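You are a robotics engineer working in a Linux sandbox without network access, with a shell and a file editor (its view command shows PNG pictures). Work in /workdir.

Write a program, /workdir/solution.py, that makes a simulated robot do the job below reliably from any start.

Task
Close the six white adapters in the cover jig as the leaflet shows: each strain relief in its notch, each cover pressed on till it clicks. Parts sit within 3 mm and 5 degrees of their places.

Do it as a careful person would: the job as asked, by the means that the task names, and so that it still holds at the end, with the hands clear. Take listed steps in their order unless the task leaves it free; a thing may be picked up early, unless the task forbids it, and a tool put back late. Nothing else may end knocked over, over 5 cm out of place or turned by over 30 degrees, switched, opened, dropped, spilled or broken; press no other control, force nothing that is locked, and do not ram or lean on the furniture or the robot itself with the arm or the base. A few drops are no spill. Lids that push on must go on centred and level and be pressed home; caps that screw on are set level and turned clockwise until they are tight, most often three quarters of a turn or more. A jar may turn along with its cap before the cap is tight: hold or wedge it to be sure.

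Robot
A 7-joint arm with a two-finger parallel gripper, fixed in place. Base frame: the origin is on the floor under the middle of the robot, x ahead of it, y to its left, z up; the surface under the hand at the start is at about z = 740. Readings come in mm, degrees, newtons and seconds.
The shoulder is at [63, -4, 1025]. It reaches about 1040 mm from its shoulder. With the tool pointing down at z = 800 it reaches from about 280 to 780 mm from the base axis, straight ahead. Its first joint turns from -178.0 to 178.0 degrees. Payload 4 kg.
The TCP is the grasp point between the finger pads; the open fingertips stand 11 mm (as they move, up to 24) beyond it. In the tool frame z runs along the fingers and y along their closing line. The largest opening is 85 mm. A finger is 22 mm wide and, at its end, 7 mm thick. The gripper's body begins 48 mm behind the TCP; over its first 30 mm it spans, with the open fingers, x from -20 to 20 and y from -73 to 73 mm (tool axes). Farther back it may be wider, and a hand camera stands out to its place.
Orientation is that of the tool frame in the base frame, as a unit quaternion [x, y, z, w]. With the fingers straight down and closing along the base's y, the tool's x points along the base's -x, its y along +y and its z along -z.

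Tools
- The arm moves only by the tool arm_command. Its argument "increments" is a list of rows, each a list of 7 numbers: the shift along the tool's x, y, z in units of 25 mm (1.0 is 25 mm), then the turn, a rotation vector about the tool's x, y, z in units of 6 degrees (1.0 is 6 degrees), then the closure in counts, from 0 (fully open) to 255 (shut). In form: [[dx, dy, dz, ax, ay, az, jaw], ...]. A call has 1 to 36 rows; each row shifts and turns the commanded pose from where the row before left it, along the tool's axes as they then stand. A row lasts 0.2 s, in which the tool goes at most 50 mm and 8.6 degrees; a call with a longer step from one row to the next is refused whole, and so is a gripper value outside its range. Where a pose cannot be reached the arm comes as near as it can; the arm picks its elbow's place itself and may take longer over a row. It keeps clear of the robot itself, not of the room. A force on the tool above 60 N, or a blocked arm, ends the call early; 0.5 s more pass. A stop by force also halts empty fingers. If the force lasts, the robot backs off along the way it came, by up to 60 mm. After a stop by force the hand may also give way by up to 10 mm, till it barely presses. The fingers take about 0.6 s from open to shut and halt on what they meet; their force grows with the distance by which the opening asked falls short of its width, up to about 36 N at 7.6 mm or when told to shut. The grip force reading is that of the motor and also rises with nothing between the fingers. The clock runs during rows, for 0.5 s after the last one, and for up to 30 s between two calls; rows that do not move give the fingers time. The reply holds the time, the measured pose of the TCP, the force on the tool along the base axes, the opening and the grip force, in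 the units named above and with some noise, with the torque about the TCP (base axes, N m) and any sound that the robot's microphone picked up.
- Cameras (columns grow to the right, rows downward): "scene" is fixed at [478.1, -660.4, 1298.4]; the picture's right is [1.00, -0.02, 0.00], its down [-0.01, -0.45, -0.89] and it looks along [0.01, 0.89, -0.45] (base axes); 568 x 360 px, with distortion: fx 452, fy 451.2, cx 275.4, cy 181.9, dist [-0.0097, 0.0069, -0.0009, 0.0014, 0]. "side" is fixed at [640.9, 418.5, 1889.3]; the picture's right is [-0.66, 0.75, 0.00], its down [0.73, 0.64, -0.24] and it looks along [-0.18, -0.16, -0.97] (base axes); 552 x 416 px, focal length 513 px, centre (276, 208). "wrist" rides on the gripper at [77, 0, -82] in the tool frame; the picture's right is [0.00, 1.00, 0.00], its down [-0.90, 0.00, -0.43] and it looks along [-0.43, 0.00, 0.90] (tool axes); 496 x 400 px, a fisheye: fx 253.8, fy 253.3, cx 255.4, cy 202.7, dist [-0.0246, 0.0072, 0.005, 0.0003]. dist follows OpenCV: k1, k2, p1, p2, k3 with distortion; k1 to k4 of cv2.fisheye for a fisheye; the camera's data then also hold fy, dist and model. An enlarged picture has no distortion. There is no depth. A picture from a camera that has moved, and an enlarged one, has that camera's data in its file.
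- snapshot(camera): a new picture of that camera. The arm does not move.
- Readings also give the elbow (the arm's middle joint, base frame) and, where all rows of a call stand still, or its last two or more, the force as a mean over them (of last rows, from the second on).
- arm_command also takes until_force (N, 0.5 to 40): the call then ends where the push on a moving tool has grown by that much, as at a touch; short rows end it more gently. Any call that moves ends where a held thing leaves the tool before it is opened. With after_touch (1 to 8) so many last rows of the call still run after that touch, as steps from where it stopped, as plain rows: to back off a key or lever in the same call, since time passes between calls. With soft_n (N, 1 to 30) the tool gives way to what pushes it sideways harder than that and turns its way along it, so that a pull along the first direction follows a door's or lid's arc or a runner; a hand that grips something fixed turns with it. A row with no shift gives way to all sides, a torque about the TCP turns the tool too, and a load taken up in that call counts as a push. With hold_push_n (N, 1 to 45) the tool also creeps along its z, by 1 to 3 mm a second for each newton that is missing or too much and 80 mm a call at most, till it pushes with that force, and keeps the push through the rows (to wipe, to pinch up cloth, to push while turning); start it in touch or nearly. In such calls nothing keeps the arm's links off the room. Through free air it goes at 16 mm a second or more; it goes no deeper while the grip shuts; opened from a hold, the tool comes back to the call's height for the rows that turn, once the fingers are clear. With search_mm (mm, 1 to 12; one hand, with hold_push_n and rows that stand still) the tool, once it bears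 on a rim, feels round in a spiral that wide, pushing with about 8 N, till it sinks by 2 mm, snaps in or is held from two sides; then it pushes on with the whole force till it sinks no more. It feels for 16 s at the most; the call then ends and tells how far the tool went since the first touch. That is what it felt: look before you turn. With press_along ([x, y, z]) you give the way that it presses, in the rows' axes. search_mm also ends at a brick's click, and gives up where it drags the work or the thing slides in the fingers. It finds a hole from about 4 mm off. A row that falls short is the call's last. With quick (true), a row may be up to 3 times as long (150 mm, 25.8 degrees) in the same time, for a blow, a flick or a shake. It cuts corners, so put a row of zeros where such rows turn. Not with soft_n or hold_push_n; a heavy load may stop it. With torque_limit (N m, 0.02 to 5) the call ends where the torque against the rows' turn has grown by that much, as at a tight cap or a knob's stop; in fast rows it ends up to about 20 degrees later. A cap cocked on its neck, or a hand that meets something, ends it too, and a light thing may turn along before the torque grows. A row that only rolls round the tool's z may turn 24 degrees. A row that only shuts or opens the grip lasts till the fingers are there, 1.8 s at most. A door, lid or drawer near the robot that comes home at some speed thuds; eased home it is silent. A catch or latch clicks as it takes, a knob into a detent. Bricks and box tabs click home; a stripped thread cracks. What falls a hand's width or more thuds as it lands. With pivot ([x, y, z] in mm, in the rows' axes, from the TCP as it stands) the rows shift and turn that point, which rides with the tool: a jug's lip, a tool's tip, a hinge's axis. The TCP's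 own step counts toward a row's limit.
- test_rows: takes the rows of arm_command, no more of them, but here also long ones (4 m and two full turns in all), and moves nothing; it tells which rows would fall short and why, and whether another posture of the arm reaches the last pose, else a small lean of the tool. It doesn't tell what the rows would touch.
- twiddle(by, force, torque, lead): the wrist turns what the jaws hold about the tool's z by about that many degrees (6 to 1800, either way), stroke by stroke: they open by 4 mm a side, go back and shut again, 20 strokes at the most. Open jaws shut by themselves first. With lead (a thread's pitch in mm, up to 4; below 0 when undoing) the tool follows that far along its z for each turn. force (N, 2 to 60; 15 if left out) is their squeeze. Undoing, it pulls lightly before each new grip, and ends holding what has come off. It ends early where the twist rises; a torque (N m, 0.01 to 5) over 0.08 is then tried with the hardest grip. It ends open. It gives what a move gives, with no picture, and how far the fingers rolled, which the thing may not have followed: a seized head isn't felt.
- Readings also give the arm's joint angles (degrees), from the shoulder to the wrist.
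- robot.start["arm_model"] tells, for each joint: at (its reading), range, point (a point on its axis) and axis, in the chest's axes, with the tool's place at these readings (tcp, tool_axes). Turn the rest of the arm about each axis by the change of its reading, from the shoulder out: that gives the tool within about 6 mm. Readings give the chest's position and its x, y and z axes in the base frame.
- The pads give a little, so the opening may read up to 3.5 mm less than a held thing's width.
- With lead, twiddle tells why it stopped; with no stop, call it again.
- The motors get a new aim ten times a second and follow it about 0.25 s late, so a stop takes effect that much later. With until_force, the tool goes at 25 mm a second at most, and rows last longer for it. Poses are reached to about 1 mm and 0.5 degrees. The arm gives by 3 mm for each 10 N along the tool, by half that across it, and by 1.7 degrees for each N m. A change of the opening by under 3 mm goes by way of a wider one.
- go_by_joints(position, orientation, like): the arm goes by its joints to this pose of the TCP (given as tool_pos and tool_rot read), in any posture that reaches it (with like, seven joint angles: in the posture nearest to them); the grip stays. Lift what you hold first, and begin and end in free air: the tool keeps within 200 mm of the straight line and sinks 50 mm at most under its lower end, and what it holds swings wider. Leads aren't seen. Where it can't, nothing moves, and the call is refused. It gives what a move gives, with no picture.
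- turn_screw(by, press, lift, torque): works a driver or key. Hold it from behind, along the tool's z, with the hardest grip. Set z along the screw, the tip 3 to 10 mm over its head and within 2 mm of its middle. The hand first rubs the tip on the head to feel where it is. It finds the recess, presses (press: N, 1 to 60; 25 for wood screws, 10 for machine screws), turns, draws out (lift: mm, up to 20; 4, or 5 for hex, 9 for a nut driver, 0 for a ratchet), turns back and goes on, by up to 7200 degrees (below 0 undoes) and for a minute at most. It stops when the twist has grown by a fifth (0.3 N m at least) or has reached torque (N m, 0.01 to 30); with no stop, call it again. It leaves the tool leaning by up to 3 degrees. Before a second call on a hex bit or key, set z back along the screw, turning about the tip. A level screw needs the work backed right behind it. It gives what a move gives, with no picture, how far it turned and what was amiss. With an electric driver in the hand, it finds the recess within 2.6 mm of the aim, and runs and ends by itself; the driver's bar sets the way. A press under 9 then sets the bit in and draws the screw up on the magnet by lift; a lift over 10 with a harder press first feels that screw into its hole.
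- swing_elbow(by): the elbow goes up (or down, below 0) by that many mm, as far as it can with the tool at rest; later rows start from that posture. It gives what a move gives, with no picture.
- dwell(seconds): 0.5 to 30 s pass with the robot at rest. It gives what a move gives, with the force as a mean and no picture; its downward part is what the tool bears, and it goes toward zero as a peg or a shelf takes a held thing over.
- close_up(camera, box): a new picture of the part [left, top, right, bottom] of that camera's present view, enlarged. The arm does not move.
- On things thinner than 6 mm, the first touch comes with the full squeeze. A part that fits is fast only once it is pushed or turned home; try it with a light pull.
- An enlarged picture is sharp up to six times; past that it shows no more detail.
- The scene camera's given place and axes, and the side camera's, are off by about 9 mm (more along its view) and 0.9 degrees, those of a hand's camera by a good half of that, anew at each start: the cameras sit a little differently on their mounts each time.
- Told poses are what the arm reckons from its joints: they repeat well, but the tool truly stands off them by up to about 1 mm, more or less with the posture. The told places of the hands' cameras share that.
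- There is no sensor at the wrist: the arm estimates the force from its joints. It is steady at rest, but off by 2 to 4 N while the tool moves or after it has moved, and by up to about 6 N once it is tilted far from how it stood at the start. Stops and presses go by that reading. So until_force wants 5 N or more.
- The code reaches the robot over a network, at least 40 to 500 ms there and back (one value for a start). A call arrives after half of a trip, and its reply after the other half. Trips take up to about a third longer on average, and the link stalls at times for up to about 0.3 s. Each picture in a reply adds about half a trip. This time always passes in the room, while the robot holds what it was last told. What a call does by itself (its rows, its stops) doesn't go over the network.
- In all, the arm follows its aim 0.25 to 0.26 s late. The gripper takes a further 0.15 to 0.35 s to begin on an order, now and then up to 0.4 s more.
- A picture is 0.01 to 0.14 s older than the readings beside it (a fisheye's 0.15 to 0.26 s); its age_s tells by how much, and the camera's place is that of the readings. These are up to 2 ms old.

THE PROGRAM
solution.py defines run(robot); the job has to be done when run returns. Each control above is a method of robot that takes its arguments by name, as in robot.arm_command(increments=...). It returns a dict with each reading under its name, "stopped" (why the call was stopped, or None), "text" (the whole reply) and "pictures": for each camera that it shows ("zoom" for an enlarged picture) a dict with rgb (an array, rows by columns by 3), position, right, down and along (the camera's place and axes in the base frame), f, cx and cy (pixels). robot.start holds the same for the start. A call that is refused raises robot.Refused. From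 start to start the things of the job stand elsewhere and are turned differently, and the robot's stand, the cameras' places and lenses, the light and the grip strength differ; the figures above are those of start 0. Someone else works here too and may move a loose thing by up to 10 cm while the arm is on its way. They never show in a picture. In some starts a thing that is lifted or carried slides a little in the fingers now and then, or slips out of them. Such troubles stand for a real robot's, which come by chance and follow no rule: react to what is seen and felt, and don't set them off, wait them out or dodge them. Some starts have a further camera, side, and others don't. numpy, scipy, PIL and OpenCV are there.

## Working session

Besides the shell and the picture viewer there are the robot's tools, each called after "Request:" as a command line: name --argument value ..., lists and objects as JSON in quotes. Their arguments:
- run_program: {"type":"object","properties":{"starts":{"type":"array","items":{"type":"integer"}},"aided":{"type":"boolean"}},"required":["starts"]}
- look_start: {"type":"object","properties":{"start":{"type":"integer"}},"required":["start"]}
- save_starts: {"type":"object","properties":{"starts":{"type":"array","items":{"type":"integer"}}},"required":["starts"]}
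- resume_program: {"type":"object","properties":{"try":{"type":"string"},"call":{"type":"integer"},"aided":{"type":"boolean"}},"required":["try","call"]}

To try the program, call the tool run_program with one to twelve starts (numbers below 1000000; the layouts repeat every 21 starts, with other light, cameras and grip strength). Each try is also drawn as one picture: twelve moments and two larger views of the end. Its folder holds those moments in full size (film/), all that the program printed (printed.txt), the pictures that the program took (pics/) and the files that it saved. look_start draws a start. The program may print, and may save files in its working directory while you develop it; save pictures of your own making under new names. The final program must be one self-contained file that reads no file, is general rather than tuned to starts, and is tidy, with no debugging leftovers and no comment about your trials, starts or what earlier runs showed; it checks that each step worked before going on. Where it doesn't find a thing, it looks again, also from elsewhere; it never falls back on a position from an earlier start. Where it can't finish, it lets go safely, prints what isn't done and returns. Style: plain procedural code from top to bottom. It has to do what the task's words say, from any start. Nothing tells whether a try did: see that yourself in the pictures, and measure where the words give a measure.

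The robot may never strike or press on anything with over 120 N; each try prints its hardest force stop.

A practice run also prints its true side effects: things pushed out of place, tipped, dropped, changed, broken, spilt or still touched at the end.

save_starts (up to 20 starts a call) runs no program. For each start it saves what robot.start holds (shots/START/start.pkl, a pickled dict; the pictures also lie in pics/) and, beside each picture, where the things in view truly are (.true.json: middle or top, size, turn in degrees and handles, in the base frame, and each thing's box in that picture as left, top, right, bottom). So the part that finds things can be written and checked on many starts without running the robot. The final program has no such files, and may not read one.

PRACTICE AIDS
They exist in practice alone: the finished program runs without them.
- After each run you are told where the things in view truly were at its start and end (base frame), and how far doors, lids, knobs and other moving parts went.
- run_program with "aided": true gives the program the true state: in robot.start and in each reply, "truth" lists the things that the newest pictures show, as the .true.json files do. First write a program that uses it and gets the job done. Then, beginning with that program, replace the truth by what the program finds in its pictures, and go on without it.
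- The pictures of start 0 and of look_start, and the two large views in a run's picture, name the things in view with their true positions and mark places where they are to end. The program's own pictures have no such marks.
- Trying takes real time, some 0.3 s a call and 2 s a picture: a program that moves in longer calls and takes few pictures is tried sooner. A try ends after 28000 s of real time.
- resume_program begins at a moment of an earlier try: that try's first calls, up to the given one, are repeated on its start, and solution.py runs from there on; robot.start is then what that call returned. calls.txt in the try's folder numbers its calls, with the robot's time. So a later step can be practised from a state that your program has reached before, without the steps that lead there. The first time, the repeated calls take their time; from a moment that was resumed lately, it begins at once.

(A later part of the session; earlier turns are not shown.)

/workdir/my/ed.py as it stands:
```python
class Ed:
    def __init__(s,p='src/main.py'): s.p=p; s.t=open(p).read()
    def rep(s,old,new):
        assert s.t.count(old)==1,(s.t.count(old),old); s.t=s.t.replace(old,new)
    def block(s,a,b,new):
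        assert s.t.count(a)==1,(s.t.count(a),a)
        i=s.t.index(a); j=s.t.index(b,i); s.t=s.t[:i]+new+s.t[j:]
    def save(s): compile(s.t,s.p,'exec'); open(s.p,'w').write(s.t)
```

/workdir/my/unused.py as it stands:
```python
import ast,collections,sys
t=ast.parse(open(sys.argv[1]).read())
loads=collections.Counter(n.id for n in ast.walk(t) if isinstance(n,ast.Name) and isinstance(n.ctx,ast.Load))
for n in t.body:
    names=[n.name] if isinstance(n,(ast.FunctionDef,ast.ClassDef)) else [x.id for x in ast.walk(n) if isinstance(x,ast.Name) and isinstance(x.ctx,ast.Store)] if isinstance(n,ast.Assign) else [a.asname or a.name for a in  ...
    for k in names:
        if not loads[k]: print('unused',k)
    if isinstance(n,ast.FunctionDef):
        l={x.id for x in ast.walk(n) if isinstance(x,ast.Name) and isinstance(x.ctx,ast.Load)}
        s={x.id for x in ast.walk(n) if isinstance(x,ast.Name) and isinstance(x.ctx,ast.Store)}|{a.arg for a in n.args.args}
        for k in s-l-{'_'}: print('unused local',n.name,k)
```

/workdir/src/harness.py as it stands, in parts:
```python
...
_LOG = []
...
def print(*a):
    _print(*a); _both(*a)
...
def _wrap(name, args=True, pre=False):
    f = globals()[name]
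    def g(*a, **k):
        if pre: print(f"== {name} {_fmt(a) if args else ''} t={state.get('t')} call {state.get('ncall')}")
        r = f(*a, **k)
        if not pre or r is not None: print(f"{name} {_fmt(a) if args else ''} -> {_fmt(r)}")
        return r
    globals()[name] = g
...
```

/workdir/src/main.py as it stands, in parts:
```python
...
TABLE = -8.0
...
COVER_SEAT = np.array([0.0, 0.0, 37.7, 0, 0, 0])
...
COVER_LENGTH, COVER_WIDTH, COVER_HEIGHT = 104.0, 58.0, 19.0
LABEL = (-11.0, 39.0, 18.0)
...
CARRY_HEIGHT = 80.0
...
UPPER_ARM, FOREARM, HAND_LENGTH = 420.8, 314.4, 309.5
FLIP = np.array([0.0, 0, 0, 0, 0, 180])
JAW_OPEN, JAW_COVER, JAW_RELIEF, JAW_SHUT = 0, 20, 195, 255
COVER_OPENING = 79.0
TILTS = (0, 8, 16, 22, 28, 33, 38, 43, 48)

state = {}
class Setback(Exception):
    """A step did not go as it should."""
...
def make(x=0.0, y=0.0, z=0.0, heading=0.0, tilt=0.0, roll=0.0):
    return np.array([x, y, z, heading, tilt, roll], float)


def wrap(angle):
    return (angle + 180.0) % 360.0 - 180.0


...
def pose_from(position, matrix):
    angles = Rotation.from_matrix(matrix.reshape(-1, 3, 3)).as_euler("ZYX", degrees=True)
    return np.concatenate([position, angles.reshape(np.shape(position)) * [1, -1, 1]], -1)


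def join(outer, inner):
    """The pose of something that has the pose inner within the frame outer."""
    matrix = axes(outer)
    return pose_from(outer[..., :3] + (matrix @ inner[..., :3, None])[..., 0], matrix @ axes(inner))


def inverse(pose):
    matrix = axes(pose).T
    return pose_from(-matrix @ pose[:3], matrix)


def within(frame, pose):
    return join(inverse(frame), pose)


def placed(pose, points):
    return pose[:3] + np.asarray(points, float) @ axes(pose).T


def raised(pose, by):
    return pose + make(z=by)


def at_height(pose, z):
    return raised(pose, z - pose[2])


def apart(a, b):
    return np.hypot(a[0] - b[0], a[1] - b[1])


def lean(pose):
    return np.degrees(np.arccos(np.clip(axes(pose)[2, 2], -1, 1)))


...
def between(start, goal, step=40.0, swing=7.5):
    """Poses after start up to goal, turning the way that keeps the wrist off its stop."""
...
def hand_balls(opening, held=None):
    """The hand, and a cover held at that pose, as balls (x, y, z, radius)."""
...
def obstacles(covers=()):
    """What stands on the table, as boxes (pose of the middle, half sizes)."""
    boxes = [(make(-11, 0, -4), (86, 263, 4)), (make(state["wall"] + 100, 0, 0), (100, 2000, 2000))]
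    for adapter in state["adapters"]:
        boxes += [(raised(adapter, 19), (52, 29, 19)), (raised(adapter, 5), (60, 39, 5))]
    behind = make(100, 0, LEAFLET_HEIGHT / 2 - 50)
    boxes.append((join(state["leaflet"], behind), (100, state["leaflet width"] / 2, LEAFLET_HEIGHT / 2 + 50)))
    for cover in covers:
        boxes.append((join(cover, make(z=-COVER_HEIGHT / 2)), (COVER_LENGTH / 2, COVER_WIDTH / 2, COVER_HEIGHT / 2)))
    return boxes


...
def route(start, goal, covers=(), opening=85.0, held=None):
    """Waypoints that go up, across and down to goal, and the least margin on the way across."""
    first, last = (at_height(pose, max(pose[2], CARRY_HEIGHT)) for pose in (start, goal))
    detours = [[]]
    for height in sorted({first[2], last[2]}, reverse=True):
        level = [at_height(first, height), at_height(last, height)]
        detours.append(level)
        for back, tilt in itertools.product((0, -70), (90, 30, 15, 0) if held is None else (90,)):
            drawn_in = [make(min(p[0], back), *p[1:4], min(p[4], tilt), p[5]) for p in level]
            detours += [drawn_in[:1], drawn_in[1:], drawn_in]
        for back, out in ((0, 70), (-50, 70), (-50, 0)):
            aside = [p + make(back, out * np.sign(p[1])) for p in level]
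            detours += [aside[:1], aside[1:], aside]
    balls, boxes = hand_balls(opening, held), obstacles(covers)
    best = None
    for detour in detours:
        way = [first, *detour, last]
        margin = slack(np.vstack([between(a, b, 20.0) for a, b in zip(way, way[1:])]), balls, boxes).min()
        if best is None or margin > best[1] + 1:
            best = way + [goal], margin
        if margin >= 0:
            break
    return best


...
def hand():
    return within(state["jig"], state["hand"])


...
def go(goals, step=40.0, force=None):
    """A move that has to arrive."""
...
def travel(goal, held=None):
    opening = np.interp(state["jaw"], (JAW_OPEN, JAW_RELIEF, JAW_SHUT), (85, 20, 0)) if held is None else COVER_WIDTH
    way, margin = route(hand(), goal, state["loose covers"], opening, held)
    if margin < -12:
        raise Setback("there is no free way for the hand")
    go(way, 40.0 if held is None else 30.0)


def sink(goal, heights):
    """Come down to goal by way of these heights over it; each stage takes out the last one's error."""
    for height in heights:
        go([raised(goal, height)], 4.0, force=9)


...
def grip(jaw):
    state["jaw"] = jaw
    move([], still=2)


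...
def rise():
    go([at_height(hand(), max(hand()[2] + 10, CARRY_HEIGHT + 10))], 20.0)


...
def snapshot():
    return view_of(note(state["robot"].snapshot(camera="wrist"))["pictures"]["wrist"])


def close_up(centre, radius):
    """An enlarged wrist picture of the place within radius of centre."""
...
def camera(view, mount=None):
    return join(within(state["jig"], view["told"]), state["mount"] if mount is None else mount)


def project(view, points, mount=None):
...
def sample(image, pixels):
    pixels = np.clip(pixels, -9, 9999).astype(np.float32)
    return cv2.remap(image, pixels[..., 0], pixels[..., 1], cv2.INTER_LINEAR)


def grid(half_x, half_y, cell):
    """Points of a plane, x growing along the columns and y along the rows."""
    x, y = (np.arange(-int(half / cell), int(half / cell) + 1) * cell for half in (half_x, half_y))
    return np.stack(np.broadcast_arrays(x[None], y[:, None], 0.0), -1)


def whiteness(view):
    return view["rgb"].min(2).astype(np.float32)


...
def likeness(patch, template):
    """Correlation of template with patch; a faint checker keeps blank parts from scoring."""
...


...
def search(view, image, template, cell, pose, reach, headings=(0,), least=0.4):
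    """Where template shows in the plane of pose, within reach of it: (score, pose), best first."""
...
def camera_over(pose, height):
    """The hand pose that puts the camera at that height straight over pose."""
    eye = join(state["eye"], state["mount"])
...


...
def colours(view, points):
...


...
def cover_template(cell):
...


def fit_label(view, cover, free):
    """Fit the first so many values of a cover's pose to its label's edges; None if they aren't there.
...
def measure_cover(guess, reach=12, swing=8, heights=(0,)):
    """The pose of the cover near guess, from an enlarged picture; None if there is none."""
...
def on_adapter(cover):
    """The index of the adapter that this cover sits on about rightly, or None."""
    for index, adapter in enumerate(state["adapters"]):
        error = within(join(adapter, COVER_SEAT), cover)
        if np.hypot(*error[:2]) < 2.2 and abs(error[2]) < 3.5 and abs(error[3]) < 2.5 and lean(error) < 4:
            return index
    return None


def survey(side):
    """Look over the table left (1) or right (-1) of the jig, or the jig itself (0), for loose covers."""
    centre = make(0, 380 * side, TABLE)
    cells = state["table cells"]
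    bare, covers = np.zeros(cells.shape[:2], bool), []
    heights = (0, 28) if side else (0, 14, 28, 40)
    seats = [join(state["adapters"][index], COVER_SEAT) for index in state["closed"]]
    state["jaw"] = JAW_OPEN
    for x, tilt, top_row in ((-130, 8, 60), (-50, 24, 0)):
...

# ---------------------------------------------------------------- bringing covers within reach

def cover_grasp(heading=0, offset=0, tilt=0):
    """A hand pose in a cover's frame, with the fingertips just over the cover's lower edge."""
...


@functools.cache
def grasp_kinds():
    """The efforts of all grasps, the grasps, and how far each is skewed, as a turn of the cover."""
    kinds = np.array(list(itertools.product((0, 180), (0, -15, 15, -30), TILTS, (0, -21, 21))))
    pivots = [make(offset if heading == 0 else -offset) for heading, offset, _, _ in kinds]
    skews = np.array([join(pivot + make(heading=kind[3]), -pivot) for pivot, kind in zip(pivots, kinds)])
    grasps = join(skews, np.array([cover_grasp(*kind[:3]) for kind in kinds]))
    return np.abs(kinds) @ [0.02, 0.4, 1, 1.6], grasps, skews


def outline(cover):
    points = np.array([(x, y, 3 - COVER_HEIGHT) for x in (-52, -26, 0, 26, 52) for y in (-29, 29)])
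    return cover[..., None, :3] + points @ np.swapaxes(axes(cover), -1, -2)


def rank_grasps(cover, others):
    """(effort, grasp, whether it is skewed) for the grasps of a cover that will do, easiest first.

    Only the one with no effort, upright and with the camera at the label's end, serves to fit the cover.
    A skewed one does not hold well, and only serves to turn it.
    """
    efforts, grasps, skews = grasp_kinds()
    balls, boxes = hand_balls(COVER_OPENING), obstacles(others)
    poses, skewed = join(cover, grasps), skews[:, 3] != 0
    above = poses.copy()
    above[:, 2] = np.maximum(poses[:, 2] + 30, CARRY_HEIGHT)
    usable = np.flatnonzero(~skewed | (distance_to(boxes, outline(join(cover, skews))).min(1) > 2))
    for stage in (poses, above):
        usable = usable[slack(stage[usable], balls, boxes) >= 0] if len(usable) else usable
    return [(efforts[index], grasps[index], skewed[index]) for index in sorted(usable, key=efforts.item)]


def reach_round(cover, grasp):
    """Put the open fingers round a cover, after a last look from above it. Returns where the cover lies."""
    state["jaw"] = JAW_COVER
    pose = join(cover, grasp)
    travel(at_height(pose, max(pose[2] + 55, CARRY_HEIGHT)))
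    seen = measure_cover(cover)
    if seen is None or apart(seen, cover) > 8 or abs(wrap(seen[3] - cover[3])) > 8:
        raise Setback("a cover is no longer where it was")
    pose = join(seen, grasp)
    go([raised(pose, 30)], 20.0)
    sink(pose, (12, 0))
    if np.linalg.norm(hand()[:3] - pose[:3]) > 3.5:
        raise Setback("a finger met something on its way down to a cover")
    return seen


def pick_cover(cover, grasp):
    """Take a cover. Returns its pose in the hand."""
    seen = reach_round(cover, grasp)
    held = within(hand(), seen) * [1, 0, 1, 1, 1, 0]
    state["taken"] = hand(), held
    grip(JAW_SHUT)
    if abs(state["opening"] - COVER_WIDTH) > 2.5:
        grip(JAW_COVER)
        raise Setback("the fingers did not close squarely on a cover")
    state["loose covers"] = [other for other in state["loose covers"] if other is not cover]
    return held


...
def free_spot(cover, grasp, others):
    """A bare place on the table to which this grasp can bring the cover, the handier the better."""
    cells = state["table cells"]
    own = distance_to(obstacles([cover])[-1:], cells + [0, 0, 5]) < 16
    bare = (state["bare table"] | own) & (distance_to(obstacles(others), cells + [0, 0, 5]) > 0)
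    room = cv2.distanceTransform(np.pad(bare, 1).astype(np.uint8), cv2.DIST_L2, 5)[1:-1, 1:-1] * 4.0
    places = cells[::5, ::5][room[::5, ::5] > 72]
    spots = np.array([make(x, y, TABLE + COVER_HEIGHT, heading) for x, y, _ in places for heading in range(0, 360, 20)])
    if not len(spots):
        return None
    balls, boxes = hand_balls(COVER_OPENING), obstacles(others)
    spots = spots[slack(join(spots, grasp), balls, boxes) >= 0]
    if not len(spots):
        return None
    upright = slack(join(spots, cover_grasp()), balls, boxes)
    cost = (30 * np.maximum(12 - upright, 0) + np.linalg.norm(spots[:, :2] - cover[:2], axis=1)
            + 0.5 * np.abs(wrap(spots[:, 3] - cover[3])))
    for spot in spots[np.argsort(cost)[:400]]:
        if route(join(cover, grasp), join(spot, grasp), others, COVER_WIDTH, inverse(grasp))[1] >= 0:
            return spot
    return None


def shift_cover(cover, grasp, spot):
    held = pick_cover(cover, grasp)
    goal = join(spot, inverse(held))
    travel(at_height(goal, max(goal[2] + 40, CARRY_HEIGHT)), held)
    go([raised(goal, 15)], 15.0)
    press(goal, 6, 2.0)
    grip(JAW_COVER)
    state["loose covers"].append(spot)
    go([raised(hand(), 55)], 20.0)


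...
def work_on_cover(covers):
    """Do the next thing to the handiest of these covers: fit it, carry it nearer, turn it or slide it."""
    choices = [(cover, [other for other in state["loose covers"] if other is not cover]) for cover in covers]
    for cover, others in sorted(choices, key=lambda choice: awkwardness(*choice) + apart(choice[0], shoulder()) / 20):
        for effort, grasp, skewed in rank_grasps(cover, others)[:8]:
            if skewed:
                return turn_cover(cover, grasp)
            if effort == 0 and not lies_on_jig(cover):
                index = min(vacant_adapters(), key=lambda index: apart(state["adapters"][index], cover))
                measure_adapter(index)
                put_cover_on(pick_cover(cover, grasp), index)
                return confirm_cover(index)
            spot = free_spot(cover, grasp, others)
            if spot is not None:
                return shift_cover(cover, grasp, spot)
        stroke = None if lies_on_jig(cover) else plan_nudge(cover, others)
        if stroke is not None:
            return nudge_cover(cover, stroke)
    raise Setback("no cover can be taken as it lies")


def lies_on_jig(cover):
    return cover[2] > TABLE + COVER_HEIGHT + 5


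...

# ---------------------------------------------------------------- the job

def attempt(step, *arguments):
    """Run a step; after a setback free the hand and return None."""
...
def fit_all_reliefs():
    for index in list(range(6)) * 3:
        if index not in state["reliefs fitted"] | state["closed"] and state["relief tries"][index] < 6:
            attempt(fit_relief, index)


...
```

```bash
cd /workdir; cat > /tmp/e.py <<'E'
import sys; sys.path.insert(0,'my')
from ed import Ed
e=Ed()
e.rep('''JAW_OPEN, JAW_COVER, JAW_RELIEF, JAW_SHUT = 0, 20, 195, 255
COVER_OPENING = 79.0
''','''JAW_OPEN, JAW_COVER, JAW_STRAY, JAW_RELIEF, JAW_SHUT = 0, 20, 50, 195, 255
COVER_OPENING, STRAY_OPENING = 79.0, 68.5
''')
e.rep('''    for adapter in state["adapters"]:
        boxes += [(raised(adapter, 19), (52, 29, 19)), (raised(adapter, 5), (60, 39, 5))]
''','''    for index, adapter in enumerate(state["adapters"]):
        half = 19 if index in state["closed"] else 16.5
        boxes += [(raised(adapter, half), (52, 29, half)), (raised(adapter, 5), (60, 39, 5))]
''')
e.rep('''    balls, boxes = hand_balls(opening, held), obstacles(covers)
    best = None
''','''    detours.append([at_height(pose, max(first[2], last[2]) + 45) for pose in (first, last)])
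    balls, boxes = hand_balls(opening, held), obstacles(covers)
    best = None
''')
e.block('def survey(side):','# ---------------------------------------------------------------- bringing covers','''def is_stray(cover):
    """Whether a cover lies on something or leans against it, as after a fall."""
    return cover[2] > TABLE + COVER_HEIGHT + 5


def covers_beside(side):
    """The covers on the table left (1) or right (-1) of the jig. Also notes where the table is bare."""
    centre = make(0, 380 * side, TABLE + COVER_HEIGHT)
    cells = state["table cells"]
    bare, covers = np.zeros(cells.shape[:2], bool), []
    seats = [join(state["adapters"][index], COVER_SEAT) for index in state["closed"]]
    for x, tilt, top_row in ((-130, 8, 60), (-50, 24, 0)):
        travel(make(x, 330 * side, 215, 15 * side, tilt))
        view = snapshot()
        red, green, blue = colours(view, cells)
        bare |= (green > 1.08 * red + 2) & (green > 0.97 * blue) & (2 * green > 1.1 * (red + blue))
        hits = []
        for plane in (centre, raised(centre, 28)):
            hits += search(view, whiteness(view), cover_template(2.0), 2.0, plane, 340, range(0, 360, 6), least=0.55)
        tried = []
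        for _, hit in sorted(hits, key=lambda hit: -hit[0]):
            known = any(apart(hit, other) < 45 for other in covers + tried) or any(apart(hit, s) < 25 for s in seats)
            if known or project(view, hit[:3])[1] < top_row:
                continue
            tried.append(hit)
            cover = measure_cover(hit, heights=(0, -12, 12))
            if cover is not None:
                covers.append(cover)
    region = cells[..., 1] * side > 80
    state["bare table"][region] = bare[region]
    if bare[region].sum() > 2000:
        state["wall"] = np.percentile(cells[region & bare][:, 0], 99.5)
    return covers


def dark_quadrangles(view):
    """The corners, anticlockwise, of all four-sided dark patches in a picture."""
    image = cv2.GaussianBlur(whiteness(view), (0, 0), 1.0)
    for level in range(50, 250, 8):
        for contour in cv2.findContours((image < level).astype(np.uint8), cv2.RETR_LIST, cv2.CHAIN_APPROX_NONE)[0]:
            area = -cv2.contourArea(contour, oriented=True)
            corners = cv2.approxPolyN(contour.astype(np.float32), 4).reshape(-1, 2) if area > 600 else []
            if len(corners) == 4 and cv2.contourArea(corners) < 1.3 * area:
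                yield corners if cv2.contourArea(corners, oriented=True) < 0 else corners[::-1]


def label_guesses(view):
    """Rough poses of the covers in an enlarged picture, however they lean, from their labels' corners; best first."""
    back, front, half = LABEL
    label = np.array([(back, -half, 0), (front, -half, 0), (front, half, 0), (back, half, 0)])
    lens = np.array([[view["f"], 0, view["cx"]], [0, view["f"], view["cy"]], [0, 0, 1]])
    image, template = whiteness(view), cover_template(1.0)[8:-8, 8:-8]
    top = grid(COVER_LENGTH / 2 - 2, COVER_WIDTH / 2 - 2, 1.0)
    guesses = []
    for corners, turn in itertools.product(dark_quadrangles(view), range(4)):
        solutions = cv2.solvePnPGeneric(label, np.roll(corners, turn, 0), lens, None, flags=cv2.SOLVEPNP_IPPE)
        for spin, shift in zip(*solutions[1:3]):
            if np.isfinite(spin).all():
                guess = join(camera(view), pose_from(shift[:, 0], cv2.Rodrigues(spin)[0]))
                if lean(guess) < 70 and TABLE - 10 < guess[2] < 85:
                    guesses.append((likeness(sample(image, project(view, placed(guess, top))), template)[0, 0], guess))
    return [guess for score, guess in sorted(guesses, key=lambda item: -item[0]) if score > 0.5]


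def covers_round_jig():
    """The covers on the jig, against it and close by."""
    covers = []
    for y in np.array([230, 75, -75, -230]) * (1 if hand()[1] > 0 else -1):
        travel(make(-60, y, 180, 0, 20))
        view = close_up(make(0, y), 170)
        for guess in label_guesses(view):
            label = placed(guess, [np.mean(LABEL[:2]), 0, 0])
            if all(apart(label, placed(other, [np.mean(LABEL[:2]), 0, 0])) > 30 for other in covers):
                cover = fit_label(view, guess, 6)
                cover = None if cover is None else measure_cover(cover)
                if cover is not None:
                    covers.append(cover)
    return covers


def survey(side):
    """Look for loose covers left (1) or right (-1) of the jig, or round the jig itself (0)."""
    state["jaw"] = JAW_OPEN
    seen = covers_beside(side) if side else covers_round_jig()
    covers = [cover for cover in seen if on_adapter(cover) not in state["closed"]]
    elsewhere = [old for old in state["loose covers"] if all(apart(old, new) > 45 for new in covers)
                 and (side != 0 if is_stray(old) else apart(old, (0, 380 * side)) > 280)]
    state["loose covers"] = elsewhere + covers
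    return covers


''')
e.block('@functools.cache','def outline(cover):','''@functools.cache
def grasp_kinds(stray):
    """The efforts of all grasps, the grasps, and how far each is skewed, as a turn of the cover.

    A stray cover leaves the fingers little room, so it may also be taken near an end, high up or a little rolled.
    """
    if stray:
        choices = (0, 180), (0, -15, 15, -30, 30, -42, 42), TILTS, (0,), (0, -10, 10), (0, 5.5)
    else:
        choices = (0, 180), (0, -15, 15, -30), TILTS, (0, -21, 21), (0,), (0,)
    kinds = np.array(list(itertools.product(*choices)))
    skews, grasps = [], []
    for heading, offset, tilt, skew, roll, lift in kinds:
        pivot = make(offset if heading == 0 else -offset, 0, -COVER_HEIGHT / 2)
        skews.append(join(pivot + make(heading=skew, roll=roll), -pivot))
        grasps.append(join(skews[-1], raised(cover_grasp(heading, offset, tilt), lift)))
    return np.abs(kinds) @ [0.02, 0.4, 1, 1.6, 1.5, 2], np.array(grasps), np.array(skews)


''')
e.rep('''    efforts, grasps, skews = grasp_kinds()
    balls, boxes = hand_balls(COVER_OPENING), obstacles(others)
    poses, skewed = join(cover, grasps), skews[:, 3] != 0
    above = poses.copy()
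    above[:, 2] = np.maximum(poses[:, 2] + 30, CARRY_HEIGHT)
''','''    efforts, grasps, skews = grasp_kinds(is_stray(cover))
    balls = hand_balls(STRAY_OPENING) - [0, 0, 0, 3] if is_stray(cover) else hand_balls(COVER_OPENING)
    boxes, skewed = obstacles(others), np.abs(skews[:, 3]) > 1
    poses, above = join(cover, grasps), join(cover, raised(grasps, 30))
    above[:, 2] = np.maximum(above[:, 2], CARRY_HEIGHT)
''')
e.rep('''    state["jaw"] = JAW_COVER
    pose = join(cover, grasp)
    travel(at_height(pose, max(pose[2] + 55, CARRY_HEIGHT)))
''','''    state["jaw"] = JAW_STRAY if is_stray(cover) else JAW_COVER
    above = join(cover, raised(grasp, 55))
    travel(at_height(above, max(above[2], CARRY_HEIGHT)))
''')
e.rep('''    pose = join(seen, grasp)
    go([raised(pose, 30)], 20.0)
    sink(pose, (12, 0))
    if np.linalg.norm(hand()[:3] - pose[:3]) > 3.5:
''','''    go([join(seen, raised(grasp, 30))], 20.0)
    for height in (12, 0):
        go([join(seen, raised(grasp, height))], 4.0, force=9)
    if np.linalg.norm(hand()[:3] - join(seen, grasp)[:3]) > 3.5:
''')
e.rep('''    held = within(hand(), seen) * [1, 0, 1, 1, 1, 0]
''','''    held = within(hand(), seen) * SQUARED
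''')
e.rep('''FLIP = np.array([0.0, 0, 0, 0, 0, 180])
''','''FLIP = np.array([0.0, 0, 0, 0, 0, 180])
SQUARED = np.array([1, 0, 1, 1, 1, 0])
''')
e.rep('''        if route(join(cover, grasp), join(spot, grasp), others, COVER_WIDTH, inverse(grasp))[1] >= 0:
''','''        if route(raised(join(cover, grasp), 45), join(spot, grasp), others, COVER_WIDTH, inverse(grasp))[1] >= 0:
''')
e.rep('''    held = pick_cover(cover, grasp)
    goal = join(spot, inverse(held))
''','''    held = pick_cover(cover, grasp)
    if is_stray(cover):
        go([raised(hand(), 45)], 4.0, force=12)
    goal = join(spot, inverse(held))
''')
e.rep('''spot = free_spot(cover, grasp, others)
''','''spot = free_spot(cover, grasp * SQUARED, others)
''')
e.block('def lies_on_jig(cover):','# ---------------------------------------------------------------- the job','''def adapters_near(places):
    return {index for index, adapter in enumerate(state["adapters"]) for place in places if apart(adapter, place) < 110}


def clear_jig():
    """Lay any cover that lies loose on the jig back on the table, unless it latches where it is.

    The reliefs that it may have struck in falling have to be checked again.
    """
    state["reliefs fitted"] -= adapters_near([hand()])
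    for _ in range(3):
        strays = [cover for cover in survey(0) if is_stray(cover)
                  and (on_adapter(cover) is None or attempt(confirm_cover, on_adapter(cover)) is None)]
        if not strays:
            return
        state["reliefs fitted"] -= adapters_near(strays)
        attempt(work_on_cover, strays)


''')
e.t=e.t.replace('lies_on_jig(','is_stray(')
e.rep('''    for index in list(range(6)) * 3:
        if index not in state["reliefs fitted"] | state["closed"] and state["relief tries"][index] < 6:
''','''    blocked = adapters_near([cover for cover in state["loose covers"] if is_stray(cover)])
    for index in list(range(6)) * 3:
        if index not in state["reliefs fitted"] | state["closed"] | blocked and state["relief tries"][index] < 8:
''')
e.save()
E
python3 /tmp/e.py; python3 my/unused.py src/main.py; awk 'length>120' src/main.py; grep -n "grasp_kinds\|COVER_OPENING" -r src/main.py my/*.py | head -20
```

```text
unused run
src/main.py:56:COVER_OPENING, STRAY_OPENING = 79.0, 68.5
src/main.py:978:def grasp_kinds(stray):
src/main.py:1007:    efforts, grasps, skews = grasp_kinds(is_stray(cover))
src/main.py:1008:    balls = hand_balls(STRAY_OPENING) - [0, 0, 0, 3] if is_stray(cover) else hand_balls(COVER_OPENING)
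src/main.py:1065:    balls, boxes = hand_balls(COVER_OPENING), obstacles(others)
my/plansim.py:23:            E,G,K=m.grasp_kinds(); i=int(np.argmin(np.abs(G-g).sum(1))); first=join(c,g)
```

```bash
cd /workdir; cat > /tmp/e.py <<'E'
import sys; sys.path.insert(0,'my')
from ed import Ed
e=Ed()
e.rep('''    seen = covers_beside(side) if side else covers_round_jig()
    covers = [cover for cover in seen if on_adapter(cover) not in state["closed"]]
''','''    covers = []
    for cover in covers_beside(side) if side else covers_round_jig():
        index = min(range(6), key=lambda index: apart(state["adapters"][index], cover))
        adapter = state["adapters"][index]
        if index not in state["closed"] or np.linalg.norm((join(adapter, COVER_SEAT) - cover)[:3]) > 12:
            covers.append(cover)
        elif apart(adapter, cover) > 1.2:
            # A closed adapter that was knocked aside in its nest.
            state["adapters"][index] = make(*cover[:2], adapter[2], cover[3])
''')
e.save()
E
python3 /tmp/e.py; cat > src/x11.py <<'E'

# experiment: let covers fall over the jig
_put = put_cover_on
_n = [0]
def put_cover_on(held, index):
    rng = np.random.default_rng(int(state['robot'].start['pictures']['wrist']['rgb'].sum()) + _n[0])
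    _n[0] += 1
    if _n[0] not in DROPS: return _put(held, index)
    goal = raised(join(join(state['adapters'][index], COVER_SEAT), inverse(held)), 37)
    way = route(hand(), goal, state['loose covers'], COVER_WIDTH, held)[0]
    path = np.vstack([between(a, b, 5.0) for a, b in zip(way, way[1:])])
    k = rng.choice(np.flatnonzero((np.abs(path[:, 1]) < 290) & (np.abs(path[:, 0]) < 110)))
    go([way[0], *path[:k][::8], path[k]], 30.0)
    grip(JAW_COVER)
    c = join(hand(), held); p = hand()
    rise(); travel(camera_over(c, 260)); close_up(at_height(c, 20), 110); _LOG[-1]['tag'] = (_n[0], 'drop')
    near = [f"{placed(inverse(state['jig']), np.array(t['centre'])).round()} yaw {wrap(t['yaw'] + 90 - state['jig'][3]):.0f} tilt {t['tilt']}" for t in state.get('truth', []) if 'cover' in t['name'] and (t['tilt'] > 1 or abs(t['centre'][2] - 776) > 1.5 and t['centre'][2] > 751)]
    print('@ DROP', _n[0], 'call', state['ncall'], 'from', c.round(), 'closed', sorted(state['closed']), '->', near)
    go([raised(p, 40)])
    raise Setback('test drop')
DROPS = (2, 5, 8)
_wrap('covers_round_jig')
E
cat src/main.py src/harness.py src/x11.py > solution.py; cat sum.sh
```

```text
#!/bin/bash
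# short account of the given run folders
for d in "$@"; do echo "#### $d"; grep -E '^@|Setb|heard|^press.*, (7, 0.7|8|22, 1|25)\)|^== (shift|nudge|turn|put|tuck|square)|Not done|closed\.|^jig|Error|clicked|!!' $d/printed.txt | sed -E 's/^press \(\[[^]]*\], /press /; s/^== put_cover_on \(\[[^]]*\], /== put /; s/^== (square|tuck).* t=/== \1 t=/' | cut -c1-${W:-150}; done
```

Request:
run_program --starts '[42,45,50,51,53,57,59,44]' --aided true

```text
start 42: the program ran to its end; ended at 1041 s after 664 calls; force stops 0; side effects: none; picture: runs/042_start42/film.png
truly, at the start (base frame, mm): open white adapter middle [366.0, 500.0, 764.0], turned -45.0 degrees; open white adapter middle [426.0, 439.0, 764.0], turned -45.0 degrees; open white adapter middle [487.0, 378.0, 764.0], turned -45.0 degrees; open white adapter middle [548.0, 317.0, 764.0], turned -45.0 degrees; open white adapter middle [609.0, 257.0, 764.0], turned -45.0 degrees; open white adapter middle [670.0, 196.0, 764.0], turned -45.0 degrees; white strain relief middle [318.0, 437.0, 753.0], turned -57.0 degrees; white strain relief middle [383.0, 372.0, 753.0], turned -35.0 degrees; white strain relief middle [440.0, 314.0, 753.0], turned -53.0 degrees; white strain relief middle [505.0, 249.0, 753.0], turned -31.0 degrees; white strain relief middle [561.0, 193.0, 753.0], turned -55.0 degrees; white strain relief middle [626.0, 129.0, 753.0], turned -36.0 degrees; white adapter cover middle [188.0, 452.0, 749.0], turned 18.0 degrees; white adapter cover middle [225.0, 576.0, 749.0], turned 22.0 degrees; white adapter cover middle [406.0, 672.0, 749.0], turned 19.0 degrees; white adapter cover middle [898.0, 160.0, 749.0], turned 82.0 degrees
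truly, at the end (base frame, mm): open white adapter middle [365.0, 499.0, 764.0], turned -45.0 degrees; open white adapter middle [426.0, 438.0, 764.0], turned -45.0 degrees; open white adapter middle [487.0, 378.0, 764.0], turned -45.0 degrees; open white adapter middle [547.0, 317.0, 764.0], turned -45.0 degrees; open white adapter middle [610.0, 257.0, 764.0], turned -44.0 degrees; open white adapter middle [670.0, 195.0, 764.0], turned -45.0 degrees; white strain relief middle [336.0, 447.0, 766.0], turned -45.0 degrees; white strain relief middle [397.0, 386.0, 766.0], turned -44.0 degrees; white strain relief middle [458.0, 326.0, 766.0], turned -46.0 degrees; white strain relief middle [518.0, 264.0, 765.0], turned -44.0 degrees; white strain relief middle [581.0, 205.0, 765.0], turned -46.0 degrees; white strain relief middle [640.0, 142.0, 765.0], turned -45.0 degrees; white adapter cover middle [365.0, 499.0, 776.0], turned -45.0 degrees; white adapter cover middle [426.0, 438.0, 776.0], turned -45.0 degrees; white adapter cover middle [487.0, 378.0, 776.0], turned -45.0 degrees; white adapter cover middle [610.0, 257.0, 776.0], turned -45.0 degrees

start 45: the program ran to its end; ended at 1121 s after 606 calls; force stops 0; side effects: none; picture: runs/042_start45/film.png
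truly, at the start (base frame, mm): open white adapter middle [295.0, 500.0, 764.0], turned -45.0 degrees; open white adapter middle [356.0, 439.0, 764.0], turned -45.0 degrees; open white adapter middle [416.0, 378.0, 764.0], turned -45.0 degrees; open white adapter middle [477.0, 317.0, 764.0], turned -45.0 degrees; open white adapter middle [538.0, 257.0, 764.0], turned -45.0 degrees; open white adapter middle [599.0, 196.0, 764.0], turned -45.0 degrees; white strain relief middle [247.0, 437.0, 753.0], turned -57.0 degrees; white strain relief middle [312.0, 372.0, 753.0], turned -35.0 degrees; white strain relief middle [369.0, 314.0, 753.0], turned -53.0 degrees; white strain relief middle [434.0, 249.0, 753.0], turned -31.0 degrees; white strain relief middle [491.0, 193.0, 753.0], turned -55.0 degrees; white strain relief middle [555.0, 129.0, 753.0], turned -36.0 degrees; white adapter cover middle [60.0, 494.0, 749.0], turned 22.0 degrees; white adapter cover middle [167.0, 572.0, 749.0], turned 77.0 degrees; white adapter cover middle [273.0, 704.0, 749.0], turned 104.0 degrees; white adapter cover middle [894.0, 197.0, 749.0], turned -87.0 degrees
truly, at the end (base frame, mm): open white adapter middle [295.0, 501.0, 764.0], turned -45.0 degrees; open white adapter middle [355.0, 439.0, 764.0], turned -46.0 degrees; open white adapter middle [416.0, 378.0, 764.0], turned -46.0 degrees; open white adapter middle [477.0, 318.0, 764.0], turned -45.0 degrees; open white adapter middle [538.0, 257.0, 764.0], turned -45.0 degrees; open white adapter middle [598.0, 196.0, 764.0], turned -46.0 degrees; white strain relief middle [265.0, 449.0, 765.0], turned -46.0 degrees; white strain relief middle [325.0, 387.0, 765.0], turned -45.0 degrees; white strain relief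 middle [386.0, 326.0, 765.0], turned -46.0 degrees; white strain relief middle [447.0, 266.0, 765.0], turned -46.0 degrees; white strain relief middle [508.0, 205.0, 765.0], turned -46.0 degrees; white strain relief middle [568.0, 144.0, 765.0], turned -44.0 degrees; white adapter cover middle [295.0, 501.0, 776.0], turned -46.0 degrees; white adapter cover middle [355.0, 439.0, 776.0], turned -46.0 degrees; white adapter cover middle [416.0, 378.0, 776.0], turned -46.0 degrees; white adapter cover middle [477.0, 318.0, 776.0], turned -46.0 degrees

start 50: the program ran to its end; ended at 1065 s after 640 calls; force stops 0; side effects: none; picture: runs/042_start50/film.png
truly, at the start (base frame, mm): open white adapter middle [330.0, 465.0, 764.0], turned -45.0 degrees; open white adapter middle [391.0, 404.0, 764.0], turned -45.0 degrees; open white adapter middle [452.0, 343.0, 764.0], turned -45.0 degrees; open white adapter middle [513.0, 282.0, 764.0], turned -45.0 degrees; open white adapter middle [573.0, 221.0, 764.0], turned -45.0 degrees; open white adapter middle [634.0, 161.0, 764.0], turned -45.0 degrees; white strain relief middle [282.0, 401.0, 753.0], turned -57.0 degrees; white strain relief middle [347.0, 336.0, 753.0], turned -35.0 degrees; white strain relief middle [405.0, 279.0, 753.0], turned -53.0 degrees; white strain relief middle [470.0, 214.0, 753.0], turned -31.0 degrees; white strain relief middle [526.0, 158.0, 753.0], turned -55.0 degrees; white strain relief middle [590.0, 93.0, 753.0], turned -36.0 degrees; white adapter cover middle [95.0, 444.0, 749.0], turned -107.0 degrees; white adapter cover middle [189.0, 536.0, 749.0], turned 80.0 degrees; white adapter cover middle [280.0, 634.0, 749.0], turned -107.0 degrees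; white adapter cover middle [867.0, 202.0, 749.0], turned -41.0 degrees
truly, at the end (base frame, mm): open white adapter middle [330.0, 465.0, 764.0], turned -45.0 degrees; open white adapter middle [391.0, 404.0, 764.0], turned -45.0 degrees; open white adapter middle [451.0, 343.0, 764.0], turned -46.0 degrees; open white adapter middle [512.0, 282.0, 764.0], turned -46.0 degrees; open white adapter middle [574.0, 222.0, 764.0], turned -45.0 degrees; open white adapter middle [634.0, 161.0, 764.0], turned -45.0 degrees; white strain relief middle [301.0, 413.0, 766.0], turned -46.0 degrees; white strain relief middle [361.0, 352.0, 765.0], turned -46.0 degrees; white strain relief middle [421.0, 291.0, 765.0], turned -47.0 degrees; white strain relief middle [482.0, 231.0, 765.0], turned -46.0 degrees; white strain relief middle [544.0, 170.0, 766.0], turned -46.0 degrees; white strain relief middle [605.0, 109.0, 765.0], turned -46.0 degrees; white adapter cover middle [330.0, 465.0, 776.0], turned -45.0 degrees; white adapter cover middle [391.0, 404.0, 776.0], turned -45.0 degrees; white adapter cover middle [451.0, 343.0, 776.0], turned -46.0 degrees; white adapter cover middle [574.0, 222.0, 776.0], turned -45.0 degrees

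start 51: the program ran to its end; ended at 839 s after 605 calls; force stops 0; side effects: none; picture: runs/042_start51/film.png
truly, at the start (base frame, mm): open white adapter middle [295.0, 500.0, 764.0], turned -45.0 degrees; open white adapter middle [356.0, 439.0, 764.0], turned -45.0 degrees; open white adapter middle [416.0, 378.0, 764.0], turned -45.0 degrees; open white adapter middle [477.0, 317.0, 764.0], turned -45.0 degrees; open white adapter middle [538.0, 257.0, 764.0], turned -45.0 degrees; open white adapter middle [599.0, 196.0, 764.0], turned -45.0 degrees; white strain relief middle [247.0, 437.0, 753.0], turned -57.0 degrees; white strain relief middle [312.0, 372.0, 753.0], turned -35.0 degrees; white strain relief middle [369.0, 314.0, 753.0], turned -53.0 degrees; white strain relief middle [434.0, 249.0, 753.0], turned -31.0 degrees; white strain relief middle [491.0, 193.0, 753.0], turned -55.0 degrees; white strain relief middle [555.0, 129.0, 753.0], turned -36.0 degrees; white adapter cover middle [66.0, 493.0, 749.0], turned -81.0 degrees; white adapter cover middle [169.0, 620.0, 749.0], turned 58.0 degrees; white adapter cover middle [278.0, 676.0, 749.0], turned -37.0 degrees; white adapter cover middle [873.0, 212.0, 749.0], turned 11.0 degrees
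truly, at the end (base frame, mm): open white adapter middle [295.0, 500.0, 764.0], turned -45.0 degrees; open white adapter middle [356.0, 439.0, 764.0], turned -45.0 degrees; open white adapter middle [416.0, 379.0, 764.0], turned -45.0 degrees; open white adapter middle [477.0, 318.0, 764.0], turned -45.0 degrees; open white adapter middle [539.0, 257.0, 764.0], turned -45.0 degrees; open white adapter middle [599.0, 196.0, 764.0], turned -45.0 degrees; white strain relief middle [266.0, 448.0, 766.0], turned -46.0 degrees; white strain relief middle [326.0, 387.0, 765.0], turned -45.0 degrees; white strain relief middle [387.0, 326.0, 765.0], turned -45.0 degrees; white strain relief middle [448.0, 266.0, 766.0], turned -44.0 degrees; white strain relief middle [510.0, 205.0, 766.0], turned -46.0 degrees; white strain relief middle [569.0, 144.0, 765.0], turned -46.0 degrees; white adapter cover middle [295.0, 500.0, 776.0], turned -45.0 degrees; white adapter cover middle [337.0, 455.0, 777.0], turned -45.0 degrees; white adapter cover middle [416.0, 379.0, 776.0], turned -45.0 degrees; white adapter cover middle [539.0, 257.0, 776.0], turned -45.0 degrees

start 53: the program ran to its end; ended at 836 s after 554 calls; force stops 0; side effects: none; picture: runs/042_start53/film.png
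truly, at the start (base frame, mm): open white adapter middle [512.0, 295.0, 764.0], turned -90.0 degrees; open white adapter middle [512.0, 209.0, 764.0], turned -90.0 degrees; open white adapter middle [512.0, 123.0, 764.0], turned -90.0 degrees; open white adapter middle [512.0, 37.0, 764.0], turned -90.0 degrees; open white adapter middle [512.0, -49.0, 764.0], turned -90.0 degrees; open white adapter middle [512.0, -135.0, 764.0], turned -90.0 degrees; white strain relief middle [433.0, 284.0, 753.0], turned -102.0 degrees; white strain relief middle [433.0, 192.0, 753.0], turned -80.0 degrees; white strain relief middle [433.0, 111.0, 753.0], turned -98.0 degrees; white strain relief middle [433.0, 19.0, 753.0], turned -76.0 degrees; white strain relief middle [433.0, -60.0, 753.0], turned -100.0 degrees; white strain relief middle [433.0, -151.0, 753.0], turned -81.0 degrees; white adapter cover middle [338.0, 433.0, 749.0], turned -141.0 degrees; white adapter cover middle [713.0, 362.0, 749.0], turned -82.0 degrees; white adapter cover middle [695.0, 480.0, 749.0], turned -99.0 degrees; white adapter cover middle [689.0, -287.0, 749.0], turned 100.0 degrees
truly, at the end (base frame, mm): open white adapter middle [512.0, 295.0, 764.0], turned -90.0 degrees; open white adapter middle [512.0, 209.0, 764.0], turned -90.0 degrees; open white adapter middle [512.0, 123.0, 764.0], turned -90.0 degrees; open white adapter middle [512.0, 37.0, 764.0], turned -90.0 degrees; open white adapter middle [513.0, -49.0, 764.0], turned -90.0 degrees; open white adapter middle [512.0, -135.0, 764.0], turned -90.0 degrees; white strain relief middle [455.0, 279.0, 765.0], turned -90.0 degrees; white strain relief middle [454.0, 194.0, 765.0], turned -92.0 degrees; white strain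 relief middle [454.0, 107.0, 765.0], turned -91.0 degrees; white strain relief middle [455.0, 21.0, 766.0], turned -89.0 degrees; white strain relief middle [455.0, -64.0, 765.0], turned -90.0 degrees; white strain relief middle [454.0, -151.0, 766.0], turned -90.0 degrees; white adapter cover middle [512.0, 295.0, 776.0], turned -90.0 degrees; white adapter cover middle [512.0, 37.0, 776.0], turned -90.0 degrees; white adapter cover middle [512.0, 209.0, 776.0], turned -90.0 degrees; white adapter cover middle [512.0, 123.0, 776.0], turned -90.0 degrees

start 57: the program ran to its end; ended at 861 s after 632 calls; force stops 0; side effects: none; picture: runs/042_start57/film.png
truly, at the start (base frame, mm): open white adapter middle [512.0, 145.0, 764.0], turned -90.0 degrees; open white adapter middle [512.0, 59.0, 764.0], turned -90.0 degrees; open white adapter middle [512.0, -27.0, 764.0], turned -90.0 degrees; open white adapter middle [512.0, -113.0, 764.0], turned -90.0 degrees; open white adapter middle [512.0, -199.0, 764.0], turned -90.0 degrees; open white adapter middle [512.0, -285.0, 764.0], turned -90.0 degrees; white strain relief middle [433.0, 134.0, 753.0], turned -102.0 degrees; white strain relief middle [433.0, 42.0, 753.0], turned -80.0 degrees; white strain relief middle [433.0, -39.0, 753.0], turned -98.0 degrees; white strain relief middle [433.0, -131.0, 753.0], turned -76.0 degrees; white strain relief middle [433.0, -210.0, 753.0], turned -100.0 degrees; white strain relief middle [433.0, -301.0, 753.0], turned -81.0 degrees; white adapter cover middle [338.0, 279.0, 749.0], turned -81.0 degrees; white adapter cover middle [467.0, 311.0, 749.0], turned -29.0 degrees; white adapter cover middle [619.0, 266.0, 749.0], turned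 -20.0 degrees; white adapter cover middle [658.0, -430.0, 749.0], turned 22.0 degrees
truly, at the end (base frame, mm): open white adapter middle [512.0, 145.0, 764.0], turned -89.0 degrees; open white adapter middle [511.0, 59.0, 764.0], turned -90.0 degrees; open white adapter middle [512.0, -26.0, 764.0], turned -90.0 degrees; open white adapter middle [513.0, -113.0, 764.0], turned -90.0 degrees; open white adapter middle [512.0, -200.0, 764.0], turned -90.0 degrees; open white adapter middle [512.0, -285.0, 764.0], turned -90.0 degrees; white strain relief middle [455.0, 128.0, 766.0], turned -90.0 degrees; white strain relief middle [453.0, 42.0, 765.0], turned -90.0 degrees; white strain relief middle [454.0, -43.0, 765.0], turned -90.0 degrees; white strain relief middle [455.0, -130.0, 765.0], turned -91.0 degrees; white strain relief middle [454.0, -216.0, 765.0], turned -90.0 degrees; white strain relief middle [454.0, -301.0, 765.0], turned -91.0 degrees; white adapter cover middle [512.0, 145.0, 776.0], turned -89.0 degrees; white adapter cover middle [511.0, 59.0, 776.0], turned -90.0 degrees; white adapter cover middle [512.0, -26.0, 776.0], turned -90.0 degrees; white adapter cover middle [512.0, -200.0, 776.0], turned -90.0 degrees

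start 59: the program ran to its end; ended at 1101 s after 626 calls; force stops 0; side effects: none; picture: runs/042_start59/film.png
truly, at the start (base frame, mm): open white adapter middle [512.0, 95.0, 764.0], turned -90.0 degrees; open white adapter middle [512.0, 9.0, 764.0], turned -90.0 degrees; open white adapter middle [512.0, -77.0, 764.0], turned -90.0 degrees; open white adapter middle [512.0, -163.0, 764.0], turned -90.0 degrees; open white adapter middle [512.0, -249.0, 764.0], turned -90.0 degrees; open white adapter middle [512.0, -335.0, 764.0], turned -90.0 degrees; white strain relief middle [433.0, 84.0, 753.0], turned -102.0 degrees; white strain relief middle [433.0, -8.0, 753.0], turned -80.0 degrees; white strain relief middle [433.0, -89.0, 753.0], turned -98.0 degrees; white strain relief middle [433.0, -181.0, 753.0], turned -76.0 degrees; white strain relief middle [433.0, -260.0, 753.0], turned -100.0 degrees; white strain relief middle [433.0, -351.0, 753.0], turned -81.0 degrees; white adapter cover middle [332.0, 183.0, 749.0], turned -159.0 degrees; white adapter cover middle [448.0, 234.0, 749.0], turned 156.0 degrees; white adapter cover middle [688.0, 182.0, 749.0], turned -136.0 degrees; white adapter cover middle [700.0, -496.0, 749.0], turned 66.0 degrees
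truly, at the end (base frame, mm): open white adapter middle [512.0, 94.0, 764.0], turned -90.0 degrees; open white adapter middle [512.0, 9.0, 764.0], turned -90.0 degrees; open white adapter middle [512.0, -77.0, 764.0], turned -90.0 degrees; open white adapter middle [512.0, -163.0, 764.0], turned -90.0 degrees; open white adapter middle [512.0, -249.0, 764.0], turned -90.0 degrees; open white adapter middle [512.0, -336.0, 764.0], turned -90.0 degrees; white strain relief middle [455.0, 78.0, 766.0], turned -90.0 degrees; white strain relief middle [454.0, -7.0, 765.0], turned -90.0 degrees; white strain relief middle [455.0, -93.0, 765.0], turned -91.0 degrees; white strain relief middle [455.0, -179.0, 765.0], turned -89.0 degrees; white strain relief middle [455.0, -265.0, 765.0], turned -91.0 degrees; white strain relief middle [454.0, -352.0, 765.0], turned -91.0 degrees; white adapter cover middle [512.0, 94.0, 776.0], turned -90.0 degrees; white adapter cover middle [512.0, 9.0, 776.0], turned -90.0 degrees; white adapter cover middle [512.0, -77.0, 776.0], turned -90.0 degrees; white adapter cover middle [512.0, -249.0, 776.0], turned -90.0 degrees

start 44: the program ran to its end; ended at 1077 s after 648 calls; force stops 0; side effects: none; picture: runs/042_start44/film.png
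truly, at the start (base frame, mm): open white adapter middle [295.0, 641.0, 764.0], turned -45.0 degrees; open white adapter middle [356.0, 581.0, 764.0], turned -45.0 degrees; open white adapter middle [416.0, 520.0, 764.0], turned -45.0 degrees; open white adapter middle [477.0, 459.0, 764.0], turned -45.0 degrees; open white adapter middle [538.0, 398.0, 764.0], turned -45.0 degrees; open white adapter middle [599.0, 337.0, 764.0], turned -45.0 degrees; white strain relief middle [247.0, 578.0, 753.0], turned -57.0 degrees; white strain relief middle [312.0, 513.0, 753.0], turned -35.0 degrees; white strain relief middle [369.0, 456.0, 753.0], turned -53.0 degrees; white strain relief middle [434.0, 391.0, 753.0], turned -31.0 degrees; white strain relief middle [491.0, 334.0, 753.0], turned -55.0 degrees; white strain relief middle [555.0, 270.0, 753.0], turned -36.0 degrees; white adapter cover middle [127.0, 660.0, 749.0], turned -1.0 degrees; white adapter cover middle [229.0, 875.0, 749.0], turned -113.0 degrees; white adapter cover middle [353.0, 831.0, 749.0], turned -64.0 degrees; white adapter cover middle [767.0, 430.0, 749.0], turned 147.0 degrees
truly, at the end (base frame, mm): open white adapter middle [295.0, 642.0, 764.0], turned -45.0 degrees; open white adapter middle [356.0, 581.0, 764.0], turned -45.0 degrees; open white adapter middle [416.0, 520.0, 764.0], turned -45.0 degrees; open white adapter middle [477.0, 459.0, 764.0], turned -46.0 degrees; open white adapter middle [538.0, 398.0, 764.0], turned -45.0 degrees; open white adapter middle [599.0, 338.0, 764.0], turned -45.0 degrees; white strain relief middle [265.0, 590.0, 766.0], turned -48.0 degrees; white strain relief middle [326.0, 528.0, 765.0], turned -45.0 degrees; white strain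 relief middle [387.0, 468.0, 766.0], turned -45.0 degrees; white strain relief middle [447.0, 407.0, 766.0], turned -47.0 degrees; white strain relief middle [509.0, 346.0, 766.0], turned -46.0 degrees; white strain relief middle [569.0, 286.0, 765.0], turned -46.0 degrees; white adapter cover middle [295.0, 642.0, 776.0], turned -46.0 degrees; white adapter cover middle [356.0, 581.0, 776.0], turned -45.0 degrees; white adapter cover middle [216.0, 709.0, 749.0], turned 131.0 degrees; white adapter cover middle [477.0, 459.0, 776.0], turned -45.0 degrees
```

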